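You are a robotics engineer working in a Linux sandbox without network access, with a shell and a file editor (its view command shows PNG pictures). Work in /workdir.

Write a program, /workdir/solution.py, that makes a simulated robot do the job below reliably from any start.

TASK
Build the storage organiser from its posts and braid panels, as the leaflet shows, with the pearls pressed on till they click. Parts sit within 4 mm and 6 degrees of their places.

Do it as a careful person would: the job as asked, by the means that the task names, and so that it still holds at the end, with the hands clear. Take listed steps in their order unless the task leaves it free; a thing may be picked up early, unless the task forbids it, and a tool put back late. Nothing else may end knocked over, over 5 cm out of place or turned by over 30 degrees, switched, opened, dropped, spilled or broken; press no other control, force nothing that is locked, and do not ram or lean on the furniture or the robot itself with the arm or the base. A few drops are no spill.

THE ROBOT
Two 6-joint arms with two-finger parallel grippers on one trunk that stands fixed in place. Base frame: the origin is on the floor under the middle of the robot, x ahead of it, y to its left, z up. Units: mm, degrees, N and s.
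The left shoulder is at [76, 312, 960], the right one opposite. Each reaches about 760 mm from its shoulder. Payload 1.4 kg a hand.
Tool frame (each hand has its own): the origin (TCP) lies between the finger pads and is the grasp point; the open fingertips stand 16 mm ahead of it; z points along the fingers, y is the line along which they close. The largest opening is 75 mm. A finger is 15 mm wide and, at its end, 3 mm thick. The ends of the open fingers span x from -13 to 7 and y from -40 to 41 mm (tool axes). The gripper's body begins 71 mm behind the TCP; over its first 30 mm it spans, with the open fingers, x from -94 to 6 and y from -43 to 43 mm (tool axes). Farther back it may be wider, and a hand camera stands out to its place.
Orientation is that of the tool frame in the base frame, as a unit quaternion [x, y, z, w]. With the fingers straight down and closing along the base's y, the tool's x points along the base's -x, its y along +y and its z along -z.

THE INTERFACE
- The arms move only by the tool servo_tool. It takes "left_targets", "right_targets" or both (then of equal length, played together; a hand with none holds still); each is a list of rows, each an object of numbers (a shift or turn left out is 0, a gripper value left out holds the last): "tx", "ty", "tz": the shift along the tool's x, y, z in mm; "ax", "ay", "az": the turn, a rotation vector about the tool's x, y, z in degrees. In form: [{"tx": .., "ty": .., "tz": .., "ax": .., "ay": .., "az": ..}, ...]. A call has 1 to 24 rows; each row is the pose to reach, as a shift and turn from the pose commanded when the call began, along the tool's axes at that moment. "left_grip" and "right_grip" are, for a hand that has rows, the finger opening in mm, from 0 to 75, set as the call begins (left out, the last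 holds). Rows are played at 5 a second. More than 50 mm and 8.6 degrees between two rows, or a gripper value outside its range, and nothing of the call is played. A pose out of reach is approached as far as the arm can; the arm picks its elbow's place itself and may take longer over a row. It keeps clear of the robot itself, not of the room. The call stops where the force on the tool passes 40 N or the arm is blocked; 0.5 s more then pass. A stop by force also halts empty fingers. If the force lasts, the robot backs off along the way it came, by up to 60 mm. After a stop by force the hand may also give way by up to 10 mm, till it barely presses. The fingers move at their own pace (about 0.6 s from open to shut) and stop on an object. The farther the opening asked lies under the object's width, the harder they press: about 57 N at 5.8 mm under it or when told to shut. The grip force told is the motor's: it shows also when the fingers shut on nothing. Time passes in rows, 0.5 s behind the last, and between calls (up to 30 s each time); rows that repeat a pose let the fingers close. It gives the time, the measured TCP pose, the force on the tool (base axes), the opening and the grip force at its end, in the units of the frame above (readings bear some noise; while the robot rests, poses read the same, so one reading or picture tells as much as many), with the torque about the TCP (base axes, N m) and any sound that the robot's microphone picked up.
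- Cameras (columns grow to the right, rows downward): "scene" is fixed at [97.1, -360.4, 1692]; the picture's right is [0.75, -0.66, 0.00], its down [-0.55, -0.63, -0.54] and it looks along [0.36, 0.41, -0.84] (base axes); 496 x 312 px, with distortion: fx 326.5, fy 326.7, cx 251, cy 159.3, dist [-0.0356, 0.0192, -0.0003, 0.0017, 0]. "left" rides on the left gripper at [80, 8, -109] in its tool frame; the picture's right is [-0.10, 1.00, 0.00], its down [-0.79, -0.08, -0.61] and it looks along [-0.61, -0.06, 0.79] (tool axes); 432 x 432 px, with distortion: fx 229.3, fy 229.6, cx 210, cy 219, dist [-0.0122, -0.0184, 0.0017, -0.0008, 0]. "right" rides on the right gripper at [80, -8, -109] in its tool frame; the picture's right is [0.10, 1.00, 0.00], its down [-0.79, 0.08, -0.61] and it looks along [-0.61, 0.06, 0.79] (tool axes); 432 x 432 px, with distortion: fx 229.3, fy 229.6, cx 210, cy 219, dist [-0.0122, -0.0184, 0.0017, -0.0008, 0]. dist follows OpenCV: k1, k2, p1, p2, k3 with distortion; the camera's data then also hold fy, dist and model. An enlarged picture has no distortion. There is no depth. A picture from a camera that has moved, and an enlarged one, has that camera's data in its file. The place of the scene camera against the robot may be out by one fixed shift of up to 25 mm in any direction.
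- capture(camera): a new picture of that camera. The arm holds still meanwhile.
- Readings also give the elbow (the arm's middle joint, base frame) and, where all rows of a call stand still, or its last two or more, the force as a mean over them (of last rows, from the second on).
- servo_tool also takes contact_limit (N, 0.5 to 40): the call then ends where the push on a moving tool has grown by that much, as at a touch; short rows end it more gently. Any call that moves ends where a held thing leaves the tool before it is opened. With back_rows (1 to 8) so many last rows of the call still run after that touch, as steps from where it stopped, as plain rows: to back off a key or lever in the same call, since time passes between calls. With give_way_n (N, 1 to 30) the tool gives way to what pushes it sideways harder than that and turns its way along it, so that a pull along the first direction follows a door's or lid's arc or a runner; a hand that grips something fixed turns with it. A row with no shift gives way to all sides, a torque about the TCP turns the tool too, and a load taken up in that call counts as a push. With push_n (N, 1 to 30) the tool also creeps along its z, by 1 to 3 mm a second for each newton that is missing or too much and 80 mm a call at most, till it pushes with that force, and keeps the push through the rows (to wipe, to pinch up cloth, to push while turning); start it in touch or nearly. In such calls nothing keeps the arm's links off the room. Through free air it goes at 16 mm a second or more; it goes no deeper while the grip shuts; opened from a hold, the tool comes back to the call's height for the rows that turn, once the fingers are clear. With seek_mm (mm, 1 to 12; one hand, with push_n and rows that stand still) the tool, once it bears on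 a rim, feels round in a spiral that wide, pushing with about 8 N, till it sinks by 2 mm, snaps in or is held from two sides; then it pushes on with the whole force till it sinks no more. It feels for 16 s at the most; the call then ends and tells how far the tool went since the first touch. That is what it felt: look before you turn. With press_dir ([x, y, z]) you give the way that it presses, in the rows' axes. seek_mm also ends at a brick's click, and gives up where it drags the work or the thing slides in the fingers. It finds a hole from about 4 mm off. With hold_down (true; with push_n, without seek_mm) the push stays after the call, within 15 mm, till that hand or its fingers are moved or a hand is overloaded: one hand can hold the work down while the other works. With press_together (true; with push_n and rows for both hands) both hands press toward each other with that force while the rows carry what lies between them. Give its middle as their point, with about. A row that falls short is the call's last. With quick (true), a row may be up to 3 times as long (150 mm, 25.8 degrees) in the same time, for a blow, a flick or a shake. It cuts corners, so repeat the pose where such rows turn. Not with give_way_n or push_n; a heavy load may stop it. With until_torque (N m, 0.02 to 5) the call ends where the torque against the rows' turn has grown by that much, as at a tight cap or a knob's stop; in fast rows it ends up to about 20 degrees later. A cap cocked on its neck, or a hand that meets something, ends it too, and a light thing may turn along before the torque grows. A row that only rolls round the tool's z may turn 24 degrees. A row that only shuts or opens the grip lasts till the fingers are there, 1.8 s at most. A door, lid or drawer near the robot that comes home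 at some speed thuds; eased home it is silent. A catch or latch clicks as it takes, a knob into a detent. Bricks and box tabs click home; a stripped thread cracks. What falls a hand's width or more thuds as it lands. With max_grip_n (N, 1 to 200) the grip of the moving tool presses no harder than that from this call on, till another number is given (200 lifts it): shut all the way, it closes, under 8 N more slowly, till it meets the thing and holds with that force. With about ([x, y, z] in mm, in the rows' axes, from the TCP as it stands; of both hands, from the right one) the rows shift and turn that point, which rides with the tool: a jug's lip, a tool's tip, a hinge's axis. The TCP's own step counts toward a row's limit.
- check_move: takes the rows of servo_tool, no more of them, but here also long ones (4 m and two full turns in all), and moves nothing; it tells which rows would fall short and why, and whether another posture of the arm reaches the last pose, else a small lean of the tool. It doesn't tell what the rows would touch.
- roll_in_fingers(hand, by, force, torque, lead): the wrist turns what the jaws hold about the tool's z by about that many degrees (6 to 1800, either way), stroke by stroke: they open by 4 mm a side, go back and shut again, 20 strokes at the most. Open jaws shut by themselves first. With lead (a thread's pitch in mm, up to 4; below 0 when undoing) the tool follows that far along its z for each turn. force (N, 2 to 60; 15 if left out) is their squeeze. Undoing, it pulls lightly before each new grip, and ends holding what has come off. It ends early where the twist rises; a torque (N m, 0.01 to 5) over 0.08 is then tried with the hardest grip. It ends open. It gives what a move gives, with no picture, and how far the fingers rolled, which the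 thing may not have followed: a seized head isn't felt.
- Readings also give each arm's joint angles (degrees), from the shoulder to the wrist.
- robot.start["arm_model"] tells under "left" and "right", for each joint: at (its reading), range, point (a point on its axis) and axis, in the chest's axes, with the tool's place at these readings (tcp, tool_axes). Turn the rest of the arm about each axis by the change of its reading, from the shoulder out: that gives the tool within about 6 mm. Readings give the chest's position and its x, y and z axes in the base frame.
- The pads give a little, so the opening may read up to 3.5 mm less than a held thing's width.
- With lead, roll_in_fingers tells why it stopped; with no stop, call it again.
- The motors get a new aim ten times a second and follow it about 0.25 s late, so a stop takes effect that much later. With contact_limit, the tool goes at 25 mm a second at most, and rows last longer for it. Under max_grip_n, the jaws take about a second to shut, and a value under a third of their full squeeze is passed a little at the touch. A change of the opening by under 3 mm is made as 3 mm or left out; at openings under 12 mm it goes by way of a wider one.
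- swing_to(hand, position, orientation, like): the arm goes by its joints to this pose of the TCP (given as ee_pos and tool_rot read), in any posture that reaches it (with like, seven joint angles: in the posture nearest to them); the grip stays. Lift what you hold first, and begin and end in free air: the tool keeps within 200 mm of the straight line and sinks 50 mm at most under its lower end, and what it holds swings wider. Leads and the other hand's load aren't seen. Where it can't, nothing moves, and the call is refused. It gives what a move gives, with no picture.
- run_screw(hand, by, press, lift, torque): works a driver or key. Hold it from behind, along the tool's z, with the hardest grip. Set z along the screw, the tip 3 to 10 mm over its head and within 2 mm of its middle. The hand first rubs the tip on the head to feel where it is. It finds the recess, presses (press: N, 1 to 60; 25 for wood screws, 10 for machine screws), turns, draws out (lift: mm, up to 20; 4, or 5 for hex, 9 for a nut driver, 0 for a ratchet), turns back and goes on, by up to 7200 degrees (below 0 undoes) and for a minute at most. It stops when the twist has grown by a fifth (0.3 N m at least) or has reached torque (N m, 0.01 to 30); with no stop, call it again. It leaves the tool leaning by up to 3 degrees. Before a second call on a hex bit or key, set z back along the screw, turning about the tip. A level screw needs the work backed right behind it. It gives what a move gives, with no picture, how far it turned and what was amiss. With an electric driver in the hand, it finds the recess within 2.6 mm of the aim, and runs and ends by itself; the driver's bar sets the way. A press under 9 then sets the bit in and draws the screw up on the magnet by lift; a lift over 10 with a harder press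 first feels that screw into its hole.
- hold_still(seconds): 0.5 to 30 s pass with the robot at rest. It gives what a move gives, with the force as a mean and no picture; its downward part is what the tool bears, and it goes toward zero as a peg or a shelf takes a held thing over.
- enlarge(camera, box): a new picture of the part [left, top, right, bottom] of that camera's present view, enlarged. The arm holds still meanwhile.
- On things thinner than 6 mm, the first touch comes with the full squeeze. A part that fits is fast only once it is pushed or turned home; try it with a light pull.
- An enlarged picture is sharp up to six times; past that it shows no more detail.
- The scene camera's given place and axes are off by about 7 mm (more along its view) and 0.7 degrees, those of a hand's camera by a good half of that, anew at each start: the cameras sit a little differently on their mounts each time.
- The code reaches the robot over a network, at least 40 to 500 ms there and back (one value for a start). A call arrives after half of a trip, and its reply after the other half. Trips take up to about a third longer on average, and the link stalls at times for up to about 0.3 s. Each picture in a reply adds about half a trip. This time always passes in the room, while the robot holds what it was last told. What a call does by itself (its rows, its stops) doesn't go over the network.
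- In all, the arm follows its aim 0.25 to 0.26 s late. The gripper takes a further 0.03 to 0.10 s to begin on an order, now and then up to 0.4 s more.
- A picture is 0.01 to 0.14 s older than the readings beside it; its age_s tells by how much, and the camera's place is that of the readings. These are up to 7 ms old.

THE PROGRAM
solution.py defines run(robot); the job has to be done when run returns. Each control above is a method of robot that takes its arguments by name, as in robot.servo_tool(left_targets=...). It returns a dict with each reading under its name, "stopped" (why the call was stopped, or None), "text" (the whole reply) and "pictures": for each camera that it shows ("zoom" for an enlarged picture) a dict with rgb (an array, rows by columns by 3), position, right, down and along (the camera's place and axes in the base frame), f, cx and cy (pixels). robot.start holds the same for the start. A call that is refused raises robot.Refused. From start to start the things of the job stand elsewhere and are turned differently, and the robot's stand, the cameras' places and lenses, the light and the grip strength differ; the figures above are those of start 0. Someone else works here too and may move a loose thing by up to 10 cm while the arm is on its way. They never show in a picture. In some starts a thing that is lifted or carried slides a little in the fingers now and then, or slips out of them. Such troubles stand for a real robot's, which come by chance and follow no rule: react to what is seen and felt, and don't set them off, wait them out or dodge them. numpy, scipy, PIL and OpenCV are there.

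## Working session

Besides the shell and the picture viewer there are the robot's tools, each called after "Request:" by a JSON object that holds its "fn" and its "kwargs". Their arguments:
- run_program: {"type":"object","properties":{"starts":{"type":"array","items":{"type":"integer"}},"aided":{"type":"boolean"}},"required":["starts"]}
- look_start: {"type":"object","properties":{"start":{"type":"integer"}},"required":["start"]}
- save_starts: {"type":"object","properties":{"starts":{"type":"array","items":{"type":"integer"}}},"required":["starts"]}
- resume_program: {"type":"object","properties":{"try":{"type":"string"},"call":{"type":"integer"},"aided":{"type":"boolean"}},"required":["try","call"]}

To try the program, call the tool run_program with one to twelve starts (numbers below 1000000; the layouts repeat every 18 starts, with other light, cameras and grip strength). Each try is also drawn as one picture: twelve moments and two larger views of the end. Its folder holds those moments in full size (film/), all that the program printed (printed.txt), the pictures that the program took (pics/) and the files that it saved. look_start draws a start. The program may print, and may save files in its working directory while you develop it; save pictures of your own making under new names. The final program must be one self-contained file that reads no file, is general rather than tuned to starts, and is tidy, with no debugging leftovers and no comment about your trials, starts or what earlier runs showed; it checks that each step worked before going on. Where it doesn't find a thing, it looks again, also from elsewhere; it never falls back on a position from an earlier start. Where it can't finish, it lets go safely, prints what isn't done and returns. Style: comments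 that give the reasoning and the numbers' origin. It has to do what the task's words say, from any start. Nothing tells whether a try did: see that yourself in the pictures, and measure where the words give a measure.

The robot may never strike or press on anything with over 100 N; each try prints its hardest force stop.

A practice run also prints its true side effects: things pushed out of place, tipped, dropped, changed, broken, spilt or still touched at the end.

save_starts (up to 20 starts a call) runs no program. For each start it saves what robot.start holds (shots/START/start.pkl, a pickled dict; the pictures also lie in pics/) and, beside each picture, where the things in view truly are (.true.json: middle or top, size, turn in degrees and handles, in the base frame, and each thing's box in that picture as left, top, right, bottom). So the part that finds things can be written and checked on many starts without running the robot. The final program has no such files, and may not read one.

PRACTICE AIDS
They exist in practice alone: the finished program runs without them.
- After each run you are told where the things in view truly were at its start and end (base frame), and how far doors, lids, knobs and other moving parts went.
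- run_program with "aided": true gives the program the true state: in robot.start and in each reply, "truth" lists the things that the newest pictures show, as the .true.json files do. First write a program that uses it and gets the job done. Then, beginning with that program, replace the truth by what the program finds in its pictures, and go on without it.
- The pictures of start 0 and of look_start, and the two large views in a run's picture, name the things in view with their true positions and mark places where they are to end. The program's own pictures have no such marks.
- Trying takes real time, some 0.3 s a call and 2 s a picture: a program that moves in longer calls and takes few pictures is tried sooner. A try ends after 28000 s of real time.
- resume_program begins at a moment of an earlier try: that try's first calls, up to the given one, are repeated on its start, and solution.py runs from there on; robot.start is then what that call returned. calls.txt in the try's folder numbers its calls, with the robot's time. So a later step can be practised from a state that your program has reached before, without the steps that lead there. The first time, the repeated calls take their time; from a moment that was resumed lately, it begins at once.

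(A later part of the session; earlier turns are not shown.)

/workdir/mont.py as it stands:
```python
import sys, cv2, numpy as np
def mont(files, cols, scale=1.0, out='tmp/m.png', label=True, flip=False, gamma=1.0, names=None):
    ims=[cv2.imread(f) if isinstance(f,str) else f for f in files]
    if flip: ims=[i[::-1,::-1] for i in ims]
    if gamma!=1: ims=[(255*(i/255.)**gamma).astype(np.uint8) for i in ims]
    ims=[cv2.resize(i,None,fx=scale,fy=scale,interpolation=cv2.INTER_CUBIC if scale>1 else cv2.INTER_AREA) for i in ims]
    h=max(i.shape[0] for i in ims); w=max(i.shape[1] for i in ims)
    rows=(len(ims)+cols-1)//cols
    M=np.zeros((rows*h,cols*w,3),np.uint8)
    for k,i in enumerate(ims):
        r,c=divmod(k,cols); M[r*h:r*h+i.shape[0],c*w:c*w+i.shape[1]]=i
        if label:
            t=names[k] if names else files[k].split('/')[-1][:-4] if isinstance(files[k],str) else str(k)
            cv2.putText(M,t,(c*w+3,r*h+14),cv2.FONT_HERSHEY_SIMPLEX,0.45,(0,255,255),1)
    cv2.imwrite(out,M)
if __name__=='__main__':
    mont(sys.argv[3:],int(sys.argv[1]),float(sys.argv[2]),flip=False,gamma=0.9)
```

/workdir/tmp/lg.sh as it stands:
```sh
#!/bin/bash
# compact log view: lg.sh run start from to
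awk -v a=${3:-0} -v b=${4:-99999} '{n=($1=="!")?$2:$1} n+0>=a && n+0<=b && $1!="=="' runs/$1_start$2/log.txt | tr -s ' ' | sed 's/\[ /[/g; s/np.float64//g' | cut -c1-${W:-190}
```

```bash
cd /workdir/runs/040_start79; ls d05[2-9]*; python3 ../../mont.py 3 0.8 d0532a.jpg d0532b.jpg d0535a.jpg d0535b.jpg d0558a.jpg d0558b.jpg; ls; sed -n 530,560p calls.txt | cut -c1-200
```

```text
d0523a.jpg
d0523b.jpg
d0526a.jpg
d0526b.jpg
d0532a.jpg
d0532b.jpg
d0535a.jpg
d0535b.jpg
d0545a.jpg
d0558a.jpg
d0558b.jpg
d0560a.jpg
d0560b.jpg
d0562a.jpg
d0562b.jpg
d0565a.jpg
d0565b.jpg
d0571a.jpg
d0571b.jpg
d0577a.jpg
d0586a.jpg
d0588a.jpg
d0597a.jpg
d0597b.jpg
calls.txt
d0105a.jpg
d0118a.jpg
d0130a.jpg
d0130b.jpg
d0133a.jpg
d0133b.jpg
d0142a.jpg
d0142b.jpg
d0151a.jpg
d0159a.jpg
d0161a.jpg
d0168a.jpg
d0175a.jpg
d0183a.jpg
d0185a.jpg
d0193a.jpg
d0200a.jpg
d0206a.jpg
d0208a.jpg
d0215a.jpg
d0222a.jpg
d0230a.jpg
d0232a.jpg
d0240a.jpg
d0247a.jpg
d0256a.jpg
d0258a.jpg
d0285a.jpg
d0285b.jpg
d0285c.jpg
d0291a.jpg
d0293a.jpg
d0301a.jpg
d0309a.jpg
d0326a.jpg
d0340a.jpg
d0355a.jpg
d0369a.jpg
d0381a.jpg
d0381b.jpg
d0384a.jpg
d0384b.jpg
d0392a.jpg
d0392b.jpg
d0401a.jpg
d0410a.jpg
d0410b.jpg
d0413a.jpg
d0413b.jpg
d0418a.jpg
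d0418b.jpg
d0427a.jpg
d0437a.jpg
d0437b.jpg
d0440a.jpg
d0440b.jpg
d0445a.jpg
d0445b.jpg
d0454a.jpg
d0462a.jpg
d0462b.jpg
d0465a.jpg
d0465b.jpg
d0470a.jpg
d0470b.jpg
d0481a.jpg
d0492a.jpg
d0492b.jpg
d0495a.jpg
d0495b.jpg
d0503a.jpg
d0503b.jpg
d0513a.jpg
d0523a.jpg
d0523b.jpg
d0526a.jpg
d0526b.jpg
d0532a.jpg
d0532b.jpg
d0535a.jpg
d0535b.jpg
d0545a.jpg
d0558a.jpg
d0558b.jpg
d0560a.jpg
d0560b.jpg
d0562a.jpg
d0562b.jpg
d0565a.jpg
d0565b.jpg
d0571a.jpg
d0571b.jpg
d0577a.jpg
d0586a.jpg
d0588a.jpg
d0597a.jpg
d0597b.jpg
d0600a.jpg
d0600b.jpg
d0617a.jpg
d0624a.jpg
d0626a.jpg
d0633a.jpg
d0633b.jpg
d0636a.jpg
d0636b.jpg
d0653a.jpg
d0661a.jpg
d0662a.jpg
d0664a.jpg
d0676a.jpg
d0676b.jpg
d0678a.jpg
d0678b.jpg
d0681a.jpg
d0681b.jpg
d0683a.jpg
d0683b.jpg
d0700a.jpg
d0700b.jpg
d0700c.jpg
d0705a.jpg
d0706a.jpg
d0708a.jpg
d0709a.jpg
d0721a.jpg
d0721b.jpg
d0723a.jpg
d0723b.jpg
d0726a.jpg
d0726b.jpg
d0738a.jpg
d0738b.jpg
d0749a.jpg
d0749b.jpg
d0761a.jpg
d0761b.jpg
d0772a.jpg
d0772b.jpg
d0797a.jpg
d0797b.jpg
d0797c.jpg
d0802a.jpg
d0804a.jpg
d0819a.jpg
d0834a.jpg
d0851a.jpg
d0858a.jpg
d0859a.jpg
d0861a.jpg
d0873a.jpg
d0873b.jpg
d0875a.jpg
d0875b.jpg
d0878a.jpg
d0878b.jpg
d0880a.jpg
d0880b.jpg
d0892a.jpg
d0892b.jpg
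d0922a.jpg
d0922b.jpg
d0922c.jpg
d0936a.jpg
d0943a.jpg
d0945a.jpg
d0952a.jpg
d0952b.jpg
d0955a.jpg
d0955b.jpg
d0966a.jpg
d0966b.jpg
d0978a.jpg
d0978b.jpg
d0990a.jpg
d0990b.jpg
d1002a.jpg
d1002b.jpg
d1020a.jpg
d1020b.jpg
d1020c.jpg
d1025a.jpg
d1027a.jpg
d1028a.jpg
d1041a.jpg
d1041b.jpg
d1044a.jpg
d1044b.jpg
d1055a.jpg
d1055b.jpg
d1067a.jpg
d1067b.jpg
d1074a.jpg
d1074b.jpg
d1081a.jpg
d1081b.jpg
d1101a.jpg
d1101b.jpg
d1101c.jpg
d1106a.jpg
d1107a.jpg
d1109a.jpg
d1130a.jpg
d1130b.jpg
d1130c.jpg
d1135a.jpg
d1137a.jpg
d1145a.jpg
d1145b.jpg
d1148a.jpg
d1148b.jpg
d1155a.jpg
d1155b.jpg
d1161a.jpg
d1161b.jpg
d1168a.jpg
d1168b.jpg
d1175a.jpg
d1175b.jpg
d1194a.jpg
d1194b.jpg
d1194c.jpg
d1198a.jpg
d1200a.jpg
d1225a.jpg
d1225b.jpg
d1225c.jpg
d1225d.jpg
film
film.png
find103.pkl
log.txt
pics
printed.txt
solution.py
state103.pkl
state115.pkl
state1225.pkl
state144.pkl
state170.pkl
state195.pkl
state217.pkl
state242.pkl
state303.pkl
state320.pkl
state334.pkl
state350.pkl
state366.pkl
state396.pkl
state422.pkl
state449.pkl
state474.pkl
state507.pkl
state539.pkl
state575.pkl
state609.pkl
state646.pkl
state814.pkl
state829.pkl
state845.pkl
state90.pkl
state929.pkl
530 1096.3 s servo_tool
531 1096.5 s enlarge
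532 1096.7 s enlarge
533 1101.1 s servo_tool
534 1101.2 s enlarge
535 1101.5 s enlarge
536 1104.5 s servo_tool
537 1105.5 s servo_tool
538 1107.4 s servo_tool
539 1108.9 s servo_tool
540 1115.9 s servo_tool
541 1116.8 s swing_to
542 1120.5 s servo_tool
543 1121.9 s servo_tool
544 1123.4 s servo_tool
545 1123.6 s enlarge
546 1125.9 s servo_tool
547 1127.8 s servo_tool
548 1129.2 s servo_tool
549 1133.6 s servo_tool
550 1135.9 s servo_tool
551 1137.7 s servo_tool
552 1141.6 s servo_tool
553 1143.3 s servo_tool
554 1145.2 s servo_tool
555 1149.9 s servo_tool
556 1151.5 s servo_tool
557 1151.7 s enlarge
558 1152.0 s enlarge
559 1154.6 s capture
560 1154.8 s capture
```

View /workdir/tmp/m.png

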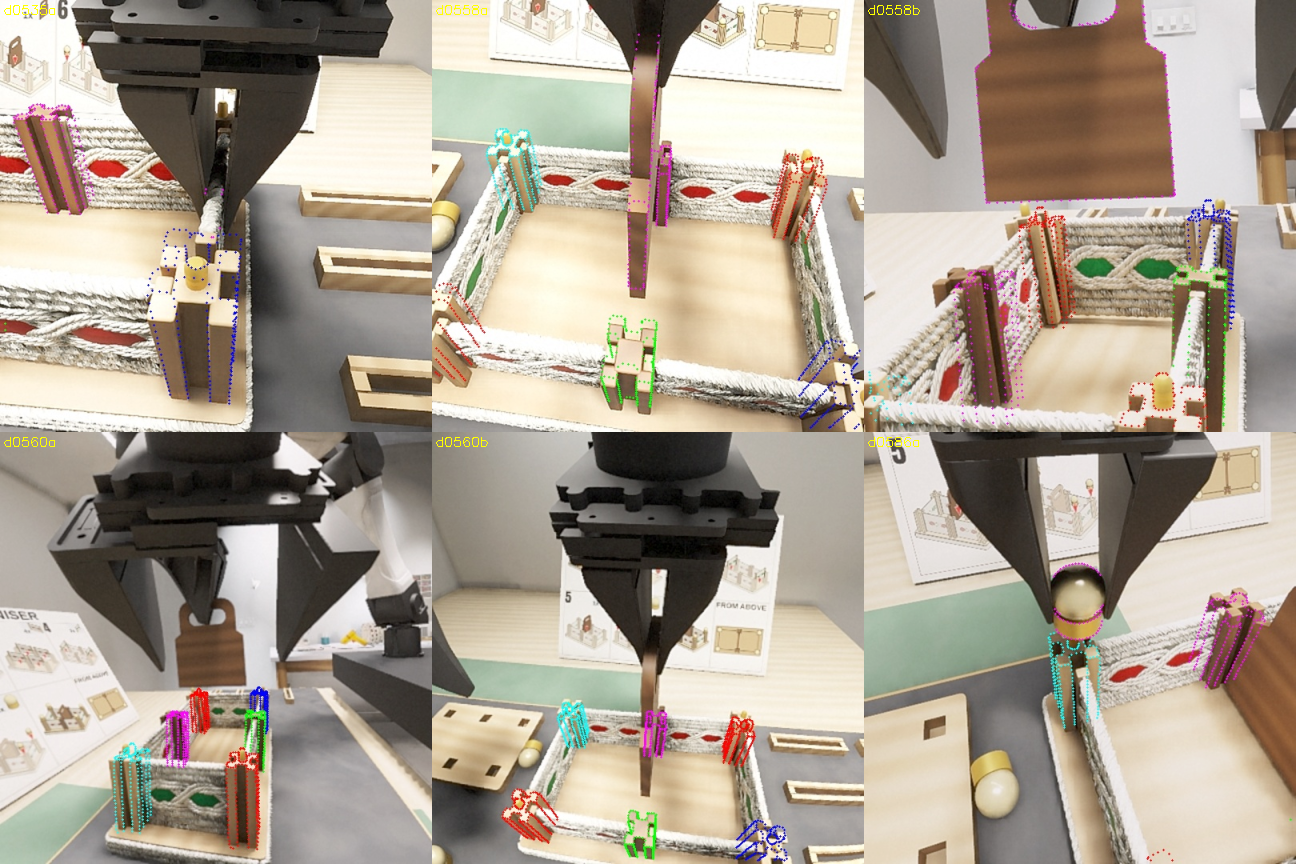

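```bash
cd /workdir; R=runs/040_start79; python3 mont.py 3 1.0 $R/d0526a.jpg $R/d0532a.jpg $R/d0535a.jpg $R/d0526b.jpg $R/d0532b.jpg $R/d0535b.jpg
```

```text
(no output)
```

View /workdir/tmp/m.png

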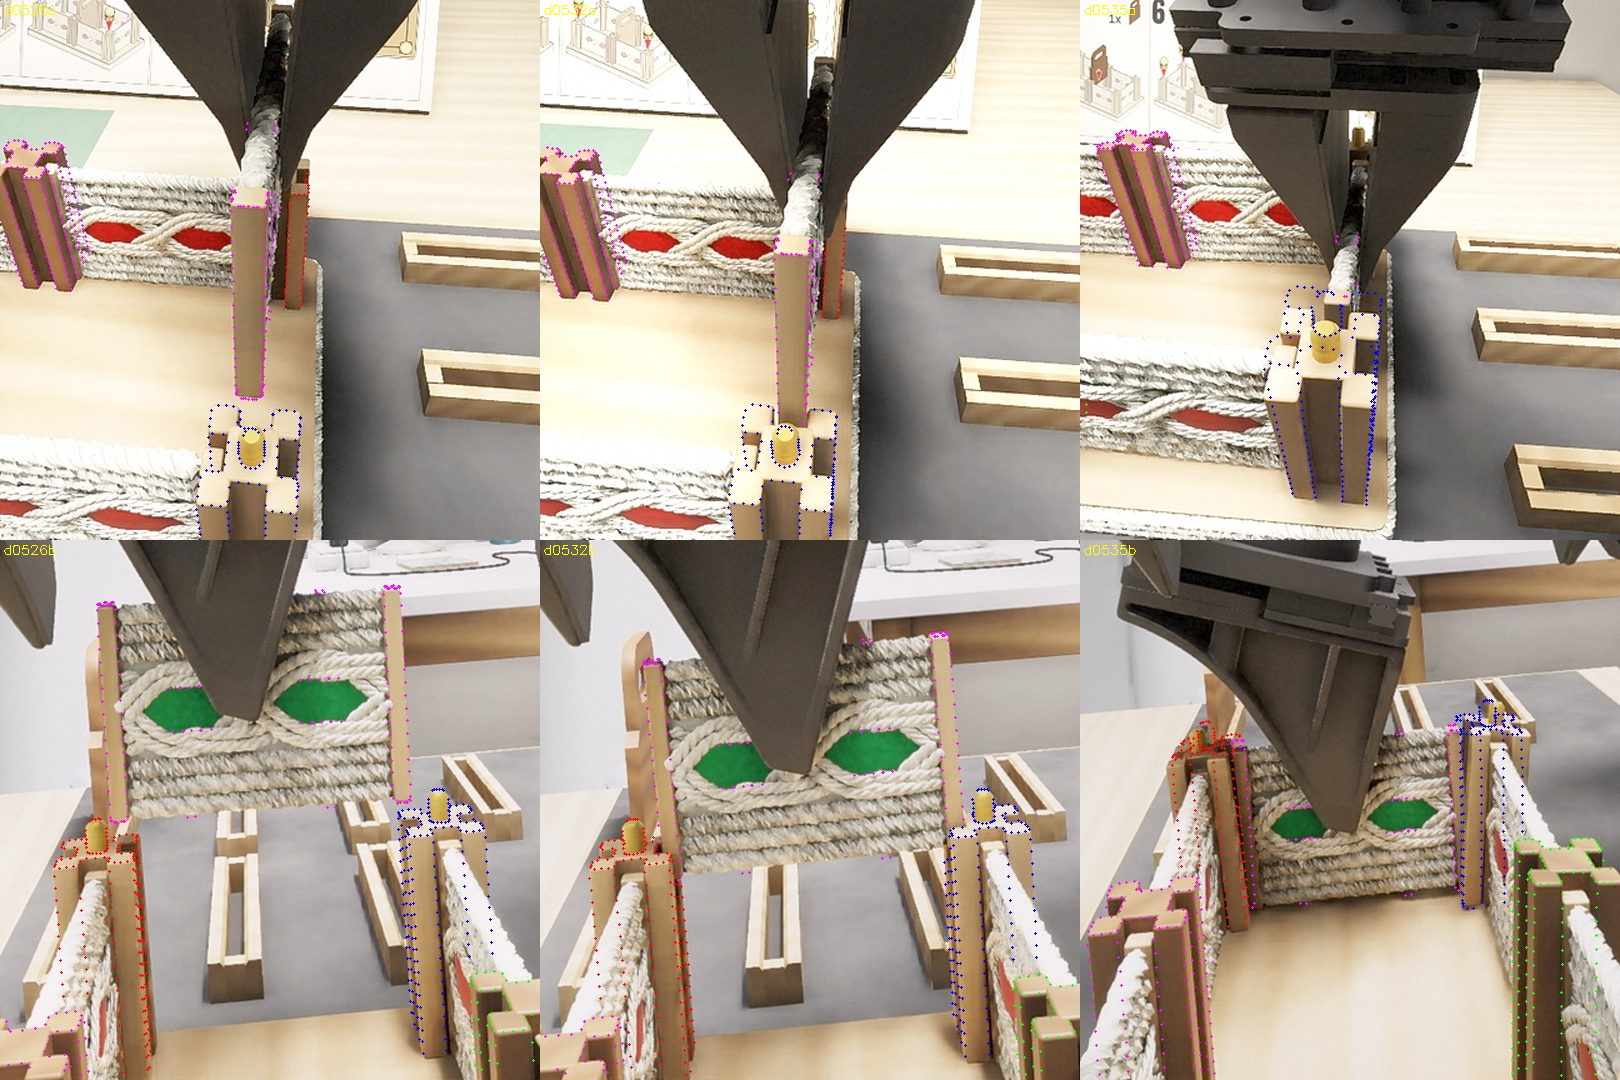

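```bash
cd /workdir; cat tmp/pc.py; ls runs/040_start79/pics | sed -n '150,175p' | tr '\n' ' '; cat runs/040_start79/printed.txt | tail -30 | cut -c1-220
```

```text
# montage of the program's pictures by call number: pc.py RUN_startS from to [cols scale]
import sys,glob
sys.path.insert(0,'/workdir')
from mont import mont
d='/workdir/runs/'+sys.argv[1]; a,b=int(sys.argv[2]),int(sys.argv[3])
calls=[l.split() for l in open(d+'/calls.txt')]; calls=[c for c in calls if c[3] in('enlarge','capture')]
fs=[f for f in sorted(glob.glob(d+'/pics/*.png'),key=lambda f:int(f.split('/')[-1].split('_')[0])) if not f.split('/')[-1].startswith('000_')]
assert len(fs)==len(calls),(len(fs),len(calls))
sel=[(f,'%s %ss'%(c[0],c[1])) for f,c in zip(fs,calls) if a<=int(c[0])<=b]
mont([s[0] for s in sel],int(sys.argv[4]) if len(sys.argv)>4 else 4,float(sys.argv[5]) if len(sys.argv)>5 else .6,flip=True,gamma=.8,names=[s[1] for s in sel])
print([s[0].split('/')[-1] for s in sel])
1108_zoom.png 1110_zoom.json 1110_zoom.png 1111_zoom.json 1111_zoom.png 111_right.json 111_right.png 1121_zoom.json 1121_zoom.png 1122_zoom.json 1122_zoom.png 112_zoom.json 112_zoom.png 1134_zoom.json 1134_zoom.png 1135_zoom.json 1135_zoom.png 1141_zoom.json 1141_zoom.png 1142_zoom.json 1142_zoom.png 1148_zoom.json 1148_zoom.png 1149_zoom.json 1149_zoom.png 1159_left.json done; setbacks 8 1225 571
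```

```bash
cd /workdir; python3 tmp/pc.py 040_start79 534 560 3 1.2
```

```text
['589_zoom.png', '590_zoom.png', '601_zoom.png', '613_zoom.png', '614_zoom.png', '615_left.png', '616_right.png']
```

View /workdir/tmp/m.png

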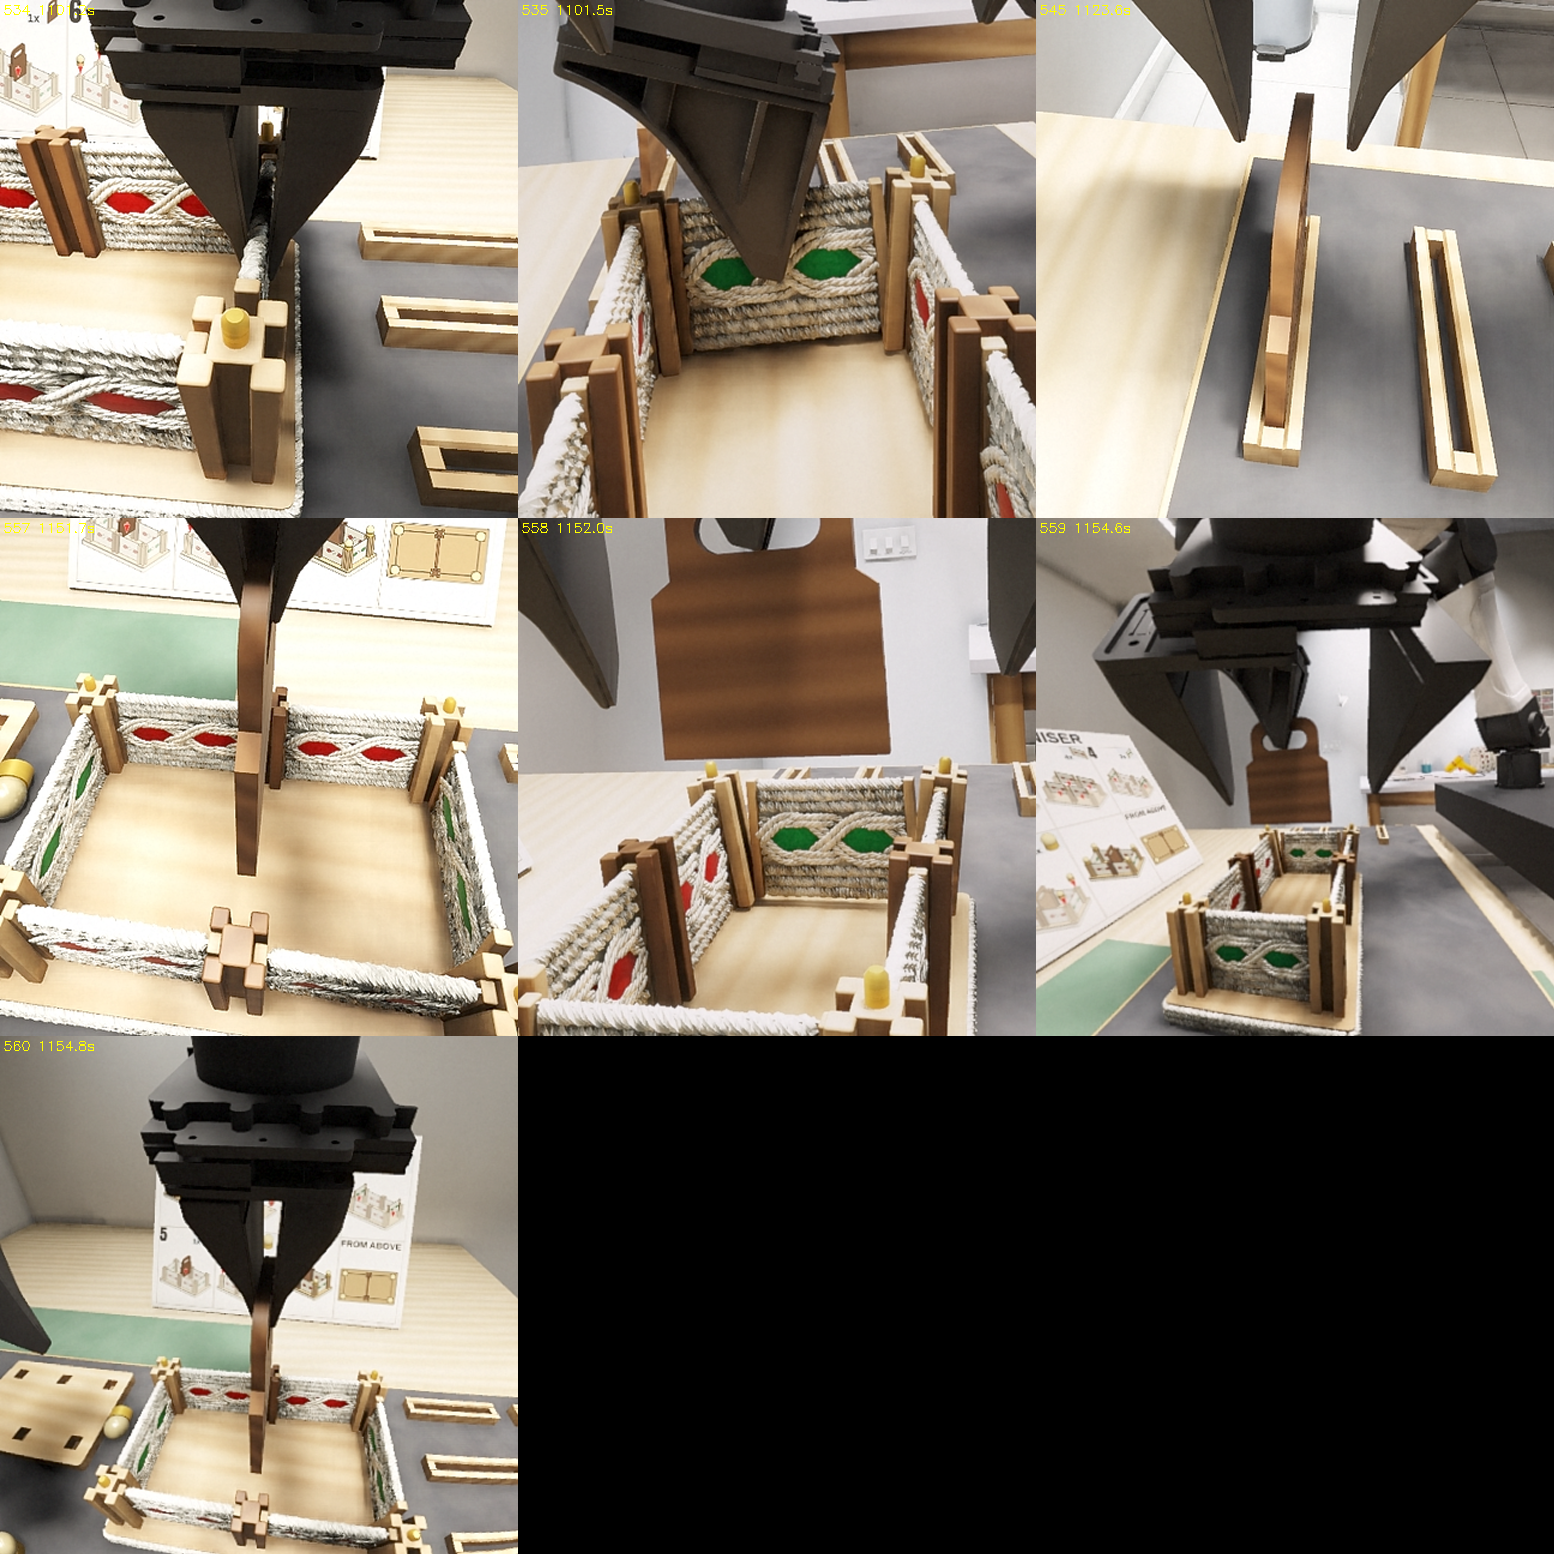

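```bash
cd /workdir; python3 - <<'E'
import cv2,numpy as np
R='runs/040_start79/pics/'
a=cv2.imread(R+'590_zoom.png')[::-1,::-1]; b=cv2.imread(R+'614_zoom.png')[::-1,::-1]; c=cv2.imread(R+'589_zoom.png')[::-1,::-1]; d=cv2.imread(R+'613_zoom.png')[::-1,::-1]
print(a.shape)
def z(i,x0,y0,x1,y1,s): return cv2.resize(i[y0:y1,x0:x1],None,fx=s,fy=s,interpolation=cv2.INTER_CUBIC)
A=z(a,60,110,380,330,2.5); B=z(b,100,180,420,400,2.5); C=z(c,60,190,380,410,2.5); D=z(d,250,130,432,430,550/300)
D=np.pad(D,((0,550-D.shape[0]),(0,800-D.shape[1]),(0,0)))
cv2.imwrite('tmp/m.png',np.vstack([np.hstack([A,B]),np.hstack([C,D])]))
E
```

```text
(432, 432, 3)
```

View /workdir/tmp/m.png

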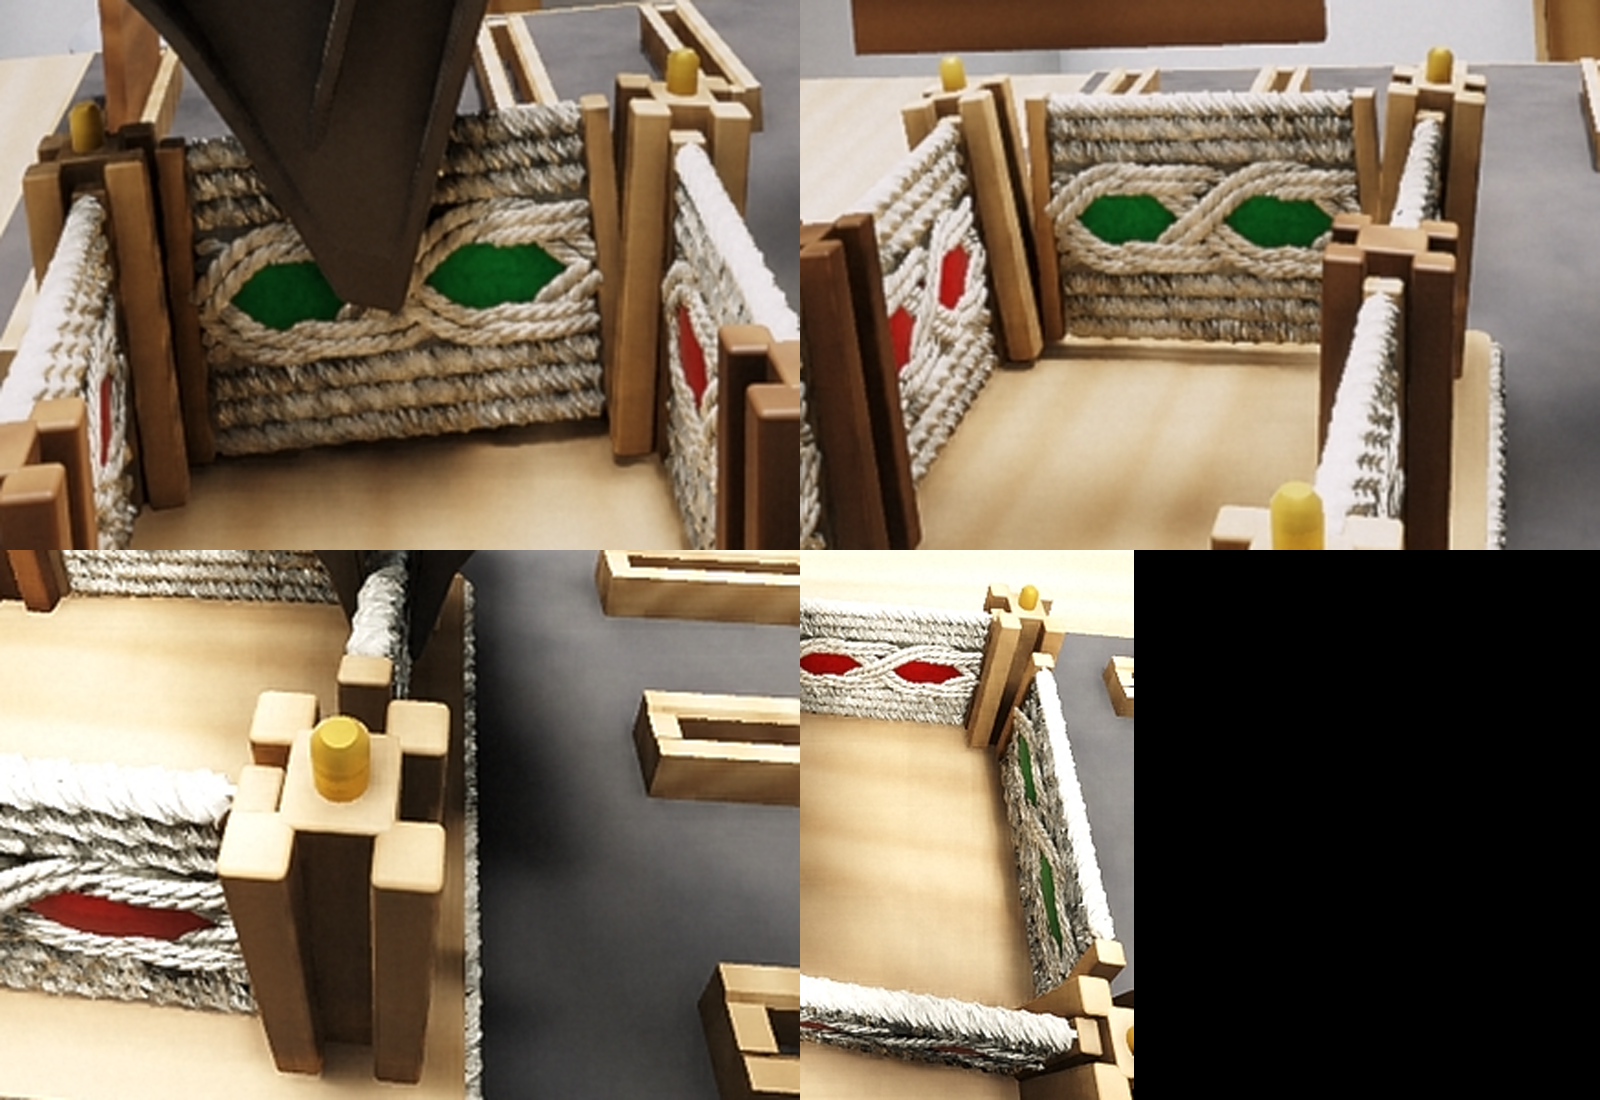

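```bash
cd /workdir; W=170 tmp/lg.sh 040 76 177 206; echo ...; W=150 tmp/lg.sh 040 76 380 830 | grep -v refind | grep -v took
```

```text
 177 inspect 0.80 234 0.00 0 [1.1 -0.1 0.7 0.4 0.3 -0.2] 
 177 PLAN light post [667. 394. 753.] 90 left insert_post cost 36 tilt 45 skew 12 [-50. 100.] 22
 181 refind 0.82 235 [1.6 -2.7 -10.9 -1. -0.6 -0.6]
 185 took light post 21.1 [1.1 -2.8 -0.5 0.3 -0.1 -0.2]
 194 inspect 0.78 451 0.75 360 [0.3 4.1 0.6 -0.5 -0.3 1.5] [0.8 -0.2 -2.1 -0.2 1.8 0.6]
 197 inspect 0.93 126 0.84 266 [0.3 -0. 0. 0. 0. 0.2] [-0.1 -0. -0.1 0. -0. -0.5]
 202 post [-217.7 0.6] [2. -1.9 -3.8] [2.6 2.5 2. ] 0.7 side [1.5 -5.3 4.1] down [2.2 -5.7 4. ] 1.4 up [3.9 -4.1 10.5] home [1.8 -2.3 14.5] 8.6
 205 inspect 0.92 602 0.70 302 [-1.2 0.8 -2. -0. 0.1 -0.7] [-0.4 0. -0.2 -0.1 0.6 -0.4]
 205 seated [1.2 1.8 0.4 0.1 0.1 0.8]
...
 392 set [1. 0.5 -0.2 -0. 0.4 -0.2] [-2.3 -1.9 3.8]
 395 PLAN pearl [441. 515. 760.] 88 left set_down cost 80 tilt 19 skew 0 [451. 493.] 23
 407 set [0.6 0.7 1.3 -0.4 0. 0.1] [1.3 1.4 6. ]
 410 PLAN pearl [442. 505. 761.] 88 left set_down cost 21 tilt 45 skew 0 [443. 505.] 23
 423 set [2.1 -0.7 -0.7 -0. 1.1 -0.2] [-2.8 -1.9 5. ]
 426 PLAN pearl [608. 179. 761.] 88 left set_down cost 98 tilt 25 skew 0 [399. 265.] 30
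 439 set [4. -0.2 0.3 0. 0.7 0.2] [-1.7 -0.4 8.4]
 442 PLAN pearl [395. 280. 761.] 88 left set_down cost 27 tilt 25 skew 0 [399. 280.] 23
 454 set [-0.3 1.9 1.1 -0.7 -0.5 0.1] [-6.9 -1.7 10.7]
 457 PLAN red panel [389. -237. 780.] 1 right insert_panel cost 12 tilt 32 skew 0 [50. 50.] 6
 471 inspect 0.86 1073 0.81 194 [-2.3 -4.6 0.7 -0.2 0.1 0.3] [-0.1 -2. 1.3 -0.4 0.6 -0.4]
 475 inspect 0.85 937 0.85 228 [1.5 -0.8 0.1 -0. -0. -0.1] [0.3 -0.1 0. -0.1 -0.5 0.1]
 480 inspect 0.87 868 0.86 192 [-0.5 -0.1 0.3 -0. -0. -0.1] [0.4 -0.6 -0.2 -0.2 -0.1 -0.4]
 480 panel [0.5 -0.1 0.6 -0.1] [-1.1 -1. ] [-7.5 -7.7] [-7.8 -8.3]
 481 panel home [-67.3 -67.9] [-6.4 -5.8 4.2]
 484 PLAN red panel [453. -110. 781.] 2 right insert_panel cost 0 tilt 18 skew 0 [50. -50.] 6
 497 inspect 0.91 1174 0.87 232 [-0.6 1. -0.5 0.2 0.1 0.1] [-0.1 -0.7 3.9 0.1 0.1 0.1]
 500 inspect 0.91 887 0.87 229 [0.9 -0.2 0.3 -0. -0. -0.2] [-0. 0. 0. -0.1 0.3 -0.1]
 507 inspect 0.90 839 0.91 191 [0.1 -0.2 0.6 -0.1 -0.1 -0. ] [0.3 -1.1 0.4 -0.3 -0.1 -0.3]
 507 panel [0.5 0.4 0.3 0.4] [-2.9 -2.9] [-8.3 -8.2] [-8.5 -8.9]
 508 panel home [-66.9 -67.3] [0.5 -0.1 5.1]
 511 PLAN red panel [520. -236. 780.] 2 right insert_panel cost 2 tilt 25 skew 0 [-50. 50.] 6
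 527 inspect 0.86 1266 0.69 189 [-0.9 1. -0.6 0.1 0.1 0.3] [0.2 -1.1 2. -0.7 0. 0. ]
 530 inspect 0.86 1077 0.76 207 [0.5 -1. 0.2 -0. 0.1 -0. ] [0.3 -3. 0.2 -1.2 -0. -0.3]
 541 inspect 0.87 1047 0.86 178 [-1.7 1.1 -0.5 -0.1 0.1 0.1] [0. -0.3 1. -1. -0.1 -0.1]
 541 panel [0.3 -2.4 0.5 -2.4] [-1.7 -1.9] [-8.4 -8.8] [-6.2 -8.1]
 542 panel home [-64.8 -65.9] [-1.3 -2.9 8.1]
 545 PLAN red panel [585. -110. 779.] 2 right insert_panel cost 31 tilt 25 skew 16 [-50. -50.] 6
 553 eased 6.0 [-6.2 1.9 -16.4 -0.4 0.3 -0.1] None
 561 inspect 0.91 1123 0.83 216 [-0.3 0.4 -0.3 0.2 -0.2 0.2] [-0.1 -0.5 5.2 0.2 0. 0.2]
 565 inspect 0.90 801 0.82 210 [1.4 -1.8 0.1 -0.1 0. -0.1] [-0.4 -1.4 0.9 -2.1 0.6 0.2]
 570 inspect 0.91 781 0.77 148 [0.1 0.1 0. -0.1 0.1 0.1] [-0.1 -0.6 0.2 -0.1 -0.2 0.2]
 570 panel [0.2 -0.5 0.5 -0.5] [-3.7 -3.9] [-9.7 -10. ] [-9.6 -10.1]
 571 panel home [-65.3 -66. ] [-1.7 -1.7 10.1]
 574 PLAN green panel [454. -236. 781.] 2 right insert_panel cost 12 tilt 45 skew 0 [0. 100.] 6
 592 inspect 0.87 1172 0.73 220 [-0.9 1.3 -1.3 0.1 -0.2 0. ] [2.2 -6. 1. 0.6 -2.1 0.1]
 596 inspect 0.85 1086 0.79 260 [-0.2 0. 0.4 -0. 0. -0.3] [-1.5 0.7 0.5 0.1 2.4 -0.6]
 605 inspect 0.85 1023 0.78 197 [-1.4 0.9 1.5 0.1 0.1 -0.1] [-0.4 -1. -0.4 0.5 0.7 -0.5]
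 605 panel [-0.2 0.6 -0.2 0.4] [-5.2 -5.6] [-8.7 -9.2] [-11.1 -11. ]
 606 panel home [-66.7 -66.6] [-1. -0.2 1.5]
 609 PLAN green panel [519. -111. 780.] 2 right insert_panel cost 5 tilt 18 skew 0 [0. -100.] 6
 628 inspect 0.92 945 0.80 239 [0.7 -0.2 0.3 -0.1 -0.1 0.2] [0.1 -0.6 5.1 -0.3 0.1 -0. ]
 632 inspect 0.94 758 0.77 237 [0.2 -1. 0.1 -0. 0. -0. ] [0. -0.3 0.4 0.1 0. 0. ]
 637 inspect 0.94 675 0.85 204 [-0.4 -0.3 0.4 -0. -0. -0.1] [0.2 -0.6 -0.2 -0.4 -0.2 -0.2]
 637 panel [0.6 0.3 0.6 0.4] [-2.8 -3.1] [-10.9 -11. ] [-11.2 -12. ]
 638 panel home [-66.7 -67.5] [-0.6 -0.1 5.2]
 641 PLAN divider [585. -236. 801.] 0 right insert_panel cost 18 tilt 18 skew 0 [0. 0.] 70.0
 659 inspect 0.87 1106 0.74 197 [0.3 1.1 -0.4 0.3 -0. 0.3] [-1.1 -1.3 -0.2 -1. 0.1 -0.4]
 664 inspect 0.90 971 0.80 205 [1.7 -1.5 -0.6 0. 0. -0.2] [0.1 0.1 -0.3 0.1 -0.1 -0. ]
 670 inspect 0.85 910 0.73 222 [0.6 -0.3 1.4 -0. -0. -0. ] [0. 0. 0. 0.1 0.1 0.1]
 670 panel [-0.7 0.1 -0.7 0.2] [-3.3 -2.7] [-10. -9.8] [-11.4 -11.2]
 671 panel home [-68.1 -67.7] [-1.8 0. 5.3]
 674 PLAN pearl [445. 505. 764.] 0 left press_pearl cost 30 tilt 14 skew 0 [50. -100.] 23
 689 inspect 0.89 243 1.00 60 [-2. 0.6 -1.3 -0.4 -0.2 0.4] [0. 1.2 -1. 0.1 1.2 0. ]
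 691 inspect 0.92 121 0.97 58 [0.7 1.1 -0.1 0. -0. 0.1] [-0.2 -0. 0.2 0.2 0.2 0. ]
 693 pearl over [0.3 0.6 0.1] 13.42
 695 pearl down 1.26 [3. -3. 5.6]
 696 press 9 -0.03 [-4.1 2.8 7.5] 
 697 press 15 -1.18 [0.4 -1.4 13.9] 
 ! 698 servo_tool ['heard: snap']
 698 press 21 -2.83 [-0.6 0.2 17.6] snap
 702 PLAN pearl [353. 489. 764.] 0 left press_pearl cost 29 tilt 10 skew 0 [50. 100.] 23
 715 inspect 0.73 434 0.97 58 [1.5 -0.4 -0.6 -0.1 0.1 -0.2] [0.4 -0. 0. 0.5 -0.2 0. ]
 717 inspect 0.93 230 1.00 60 [0.6 1.2 0.8 0. -0. -0.2] [-0. -0.1 0.1 -0.2 -0.3 -0. ]
 719 pearl over [-0.7 -0.3 0.1] 13.39
 721 pearl down 1.49 [0.8 -1.8 6.6]
 722 press 9 0.78 [2.4 -0.9 10.6] 
 723 press 15 -0.12 [0. -0.3 15.3] 
 ! 724 servo_tool ['heard: snap']
 724 press 21 -1.43 [1.4 -0.5 18.8] snap
 728 PLAN pearl [399. 370. 764.] 0 left press_pearl cost 29 tilt 10 skew 0 [-50. -100.] 23
 742 inspect 0.81 219 0.98 53 [0.4 -0.5 1. 0.1 0.1 -0.4] [1.3 -1.1 -1.2 0.1 -0. -0. ]
 744 inspect 0.91 106 0.95 53 [-0.2 -0.6 0.3 -0. 0. 0. ] [-0. 0.1 0.3 -0. -0.1 0. ]
 745 pearl over [-0.3 0.1 0.1] 14.68
 747 pearl down 0.48 [3.6 -4.1 2.2]
 748 press 9 -0.78 [0.9 -0.6 5.5] 
 749 press 15 -1.79 [-2.7 1.6 9. ] 
 ! 750 servo_tool ['heard: snap']
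 750 press 21 -3.29 [-0.5 -0.5 14.5] snap
 754 PLAN pearl [399. 282. 764.] 0 left press_pearl cost 29 tilt 10 skew 0 [-50. 100.] 23
 ! 764 servo_tool ['stopped in row 12 (left hand): the held thing left the tool; the commanded pose is now the measured one']
 764 TROUBLE the left arm did not get there: stopped in row 12 (left hand): the held thing left the tool; the commanded pose is now the measured one
 765 LOST pearl [363.4 238.7 847.6]
 779 find base 0.75 1841 [-1.9 1. 0. 0. 0. 0.7]
 779 found [('pearl', [372.0, 235.0, 765.0], 0)] []
 779 found [] []
 779 PLAN pearl [372. 235. 765.] 0 left press_pearl cost 30 tilt 10 skew 0 [-50. 100.] 23
 790 inspect 0.82 289 0.98 56 [0.7 -0.5 -0.2 -0. -0. -0.2] [0.5 0.9 -1.1 -0.2 -0.6 -0. ]
 792 inspect 0.92 159 0.98 57 [-0.2 -0.6 0.1 0. -0. -0.1] [-0.1 -0. 0.3 0.2 -0.1 0. ]
 794 pearl over [0.9 -0.5 0.1] 13.13
 796 pearl down 6.47 [-0.6 1.2 30.3]
 801 inspect 0.84 421 0.97 108 [0.1 -0.7 0.6 0. 0. 0.3] [0.1 0.2 -0.2 0.5 -0.2 -0. ]
 804 inspect 0.78 167 0.98 107 [-0.1 0.2 -0.2 -0. -0. -0.1] [-0.1 -0. 0.2 0.3 -0. 0. ]
 804 pearl over [-0.9 -0.8 0.1] 14.08
 806 pearl down 6.4 [-1.6 1.4 28.2]
 810 inspect 0.79 185 0.60 67 [-0.5 -1.2 0.3 0. 0. 0.1] [0.1 0.5 -0.4 0.2 0.1 -0. ]
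 811 pearl over [0. -0.8 0.1] 12.78
 813 pearl down 5.52 [-0.1 1.3 27.9]
 817 inspect 0.80 187 0.97 109 [0.4 0.6 -0.3 -0. -0. -0.2] [-0.1 0. 0.3 1.1 -0.1 -0. ]
 818 pearl over [-0.1 -0. 0.1] 13.55
 820 pearl down 6.31 [0.4 2.7 30.7]
 824 inspect 0.76 175 0.61 69 [-0. 0.3 -0. 0. -0. -0.1] [-0. 0.2 -0.1 0.5 0.1 -0. ]
 824 pearl over [-0.8 -0.2 0.1] 13.88
 826 pearl down 6.4 [0. 1.1 29.2]
 830 inspect 0.73 171 0.61 70 [-0.3 -0.3 0.2 0. 0. -0.2] [-0. 0.3 -0.2 0.4 0.1 -0. ]
```

```bash
cd /workdir; grep -h "panel home" runs/040_start*/log.txt runs/03[0-5]_start*/log.txt 2>/dev/null | tr -s ' ' | sed 's/\[ /[/g; s/[][]//g' | awk '{h=($4>$5)?$4:$5; print h, $8, $6, $7}' | sort -n | tail -22; grep -h "panel home" runs/040_start*/log.txt runs/03[0-5]_start*/log.txt | wc -l; cat exp/common.py
```

```text
-65.1 11.2 -0.2 0.
-65.1 13.6 -2.1 0.7
-65.1 8.2 1.5 1.9
-65.1 8.8 0.3 0.5
-65. 11.3 -0.5 -0.2
-64.9 7.3 -0.8 -1.6
-64.8 10.5 0.3 0.5
-64.8 8.1 -1.3 -2.9
-64.7 11.1 -0.8 0.4
-64.7 11.3 0. -0.2
-64.7 9.3 -0.9 -0.8
-64.6 10.4 -0.1 -0.2
-64.6 12.4 0.4 -0.5
-64.5 12.3 1.1 1.6
-64.3 13.1 -0.4 3.2
-63.3 9.3 -1.4 0.4
-62.9 15.2 -2.1 -0.3
-61.2 14.1 -1.3 -1.4
-56.1 29.7 -3.4 -4.4
-55.2 28.1 -3.8 -2.
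-54.1 15.1 -5.2 3.9
-53.1 25.9 -14. 4.6
307
import pickle, os, time
np.set_printoptions(precision=1,suppress=True,linewidth=200)
LOG=open('log.txt','w'); COUNT=[0,0]
def P(*a): print(*[round(float(x),2) if isinstance(x,(float,np.floating)) else x for x in a],file=LOG,flush=True)
def dbg(pic,bodies,name,others=()):
    scale=1.25
    im=cv2.resize((255*(pic.rgb[...,::-1]/255.)**.7).astype(np.uint8),None,fx=scale,fy=scale,interpolation=cv2.INTER_CUBIC)
    cols=[(0,255,0),(0,0,255),(255,0,255),(255,255,0),(255,0,0)]
    for i,b in enumerate(bodies):
        for u,v in pic.project(apply(b.pose,pic.visible_edges(b,list(bodies)+list(others))[:,:3])):
            cv2.circle(im,(int(round((u+.5)*scale-.5)),int(round((v+.5)*scale-.5))),1,cols[i%5],-1)
    cv2.imwrite(name+'.jpg',im[::-1,::-1])
def _trace(self,what,pic,bodies,*a):
    P('  ',COUNT[0],what,*a)
    for i,p in enumerate(pic or []): dbg(p,bodies,'d%04d%s'%(COUNT[0],'abcdefghij'[i]),[q.hand for q in pic])
Job.trace=_trace
class Counted:
    def __init__(s,r): s.r=r; s.start=r.start; s.Refused=r.Refused
    def __getattr__(s,n):
        f=getattr(s.r,n)
        def g(**k):
            COUNT[0]+=1; r=f(**k)
            odd=[l[:200] for l in r['text'].split('\n') if l and not l.startswith(('t:','left_','right_','chest','stops so far','left joints allow','right joints allow'))]
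            if odd and n not in ('capture','enlarge'): P('  !',COUNT[0],n,odd)
            return r
        return g
def save(job,extra=None):
    G={id(v):k for k,v in globals().items() if isinstance(v,(Shape,type)) and getattr(v,'__module__','')==Job.__module__}
    class Pk(pickle.Pickler):
        def persistent_id(s,o): return 'robot' if o is job.robot else G.get(id(o))
    if extra:
        with open('find%d.pkl'%COUNT[0],'wb') as f: return Pk(f).dump((job,*extra))
    with open('state%d.pkl'%COUNT[0],'wb') as f: Pk(f).dump(job)
    P('== saved',COUNT[0],round(time.process_time()),round(time.time()-T0))
def restore(robot,path):
    class Up(pickle.Unpickler):
        def persistent_load(s,k): return robot if k=='robot' else globals()[k]
    COUNT[0]=int(path.split('state')[1][:-4])
    job=Up(open('/workdir/runs/'+path,'rb')).load()
    for a in job.arms: a.home=pose((330, 400 * a.side, 995), tool_axes(0, 14))
    for b in job.bodies(): b.__dict__.setdefault('stand',None); b.__dict__.setdefault('home',b.pose)
    for a in job.arms: a.__dict__.setdefault('failed_at',[])
    job.aim=job.doubt=None
    for p in job.loose:
        if p.shape in (PANEL,DIVIDER) and not p.stand:
            p.stand=min([b for b in job.fixtures if b.shape is STAND],key=lambda b:np.linalg.norm(b.pose[:3,3]-p.pose[:3,3])); p.stand.pose=flat(*p.pose[:3,3],yaw_of(p.pose))
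    return job
_find=Job.find
def _saving(self,pictures,area,*a):
    if self.missing() and len(pictures)<20: save(self,(pictures,area))
    return _find(self,pictures,area,*a)
Job.find=_saving
cv2.setNumThreads(1)
T0=time.time()
def wrap(angle, period=360.0): return (angle + period / 2) % period - period / 2
```

```bash
cd /workdir; R=runs/040_start76; python3 mont.py 4 0.75 $R/d0530a.jpg $R/d0530b.jpg $R/d0541a.jpg $R/d0541b.jpg $R/d0592a.jpg $R/d0592b.jpg $R/d0605a.jpg $R/d0605b.jpg $R/d0790a.jpg $R/d0792a.jpg $R/d0801b.jpg $R/d0804b.jpg
```

```text
(no output)
```

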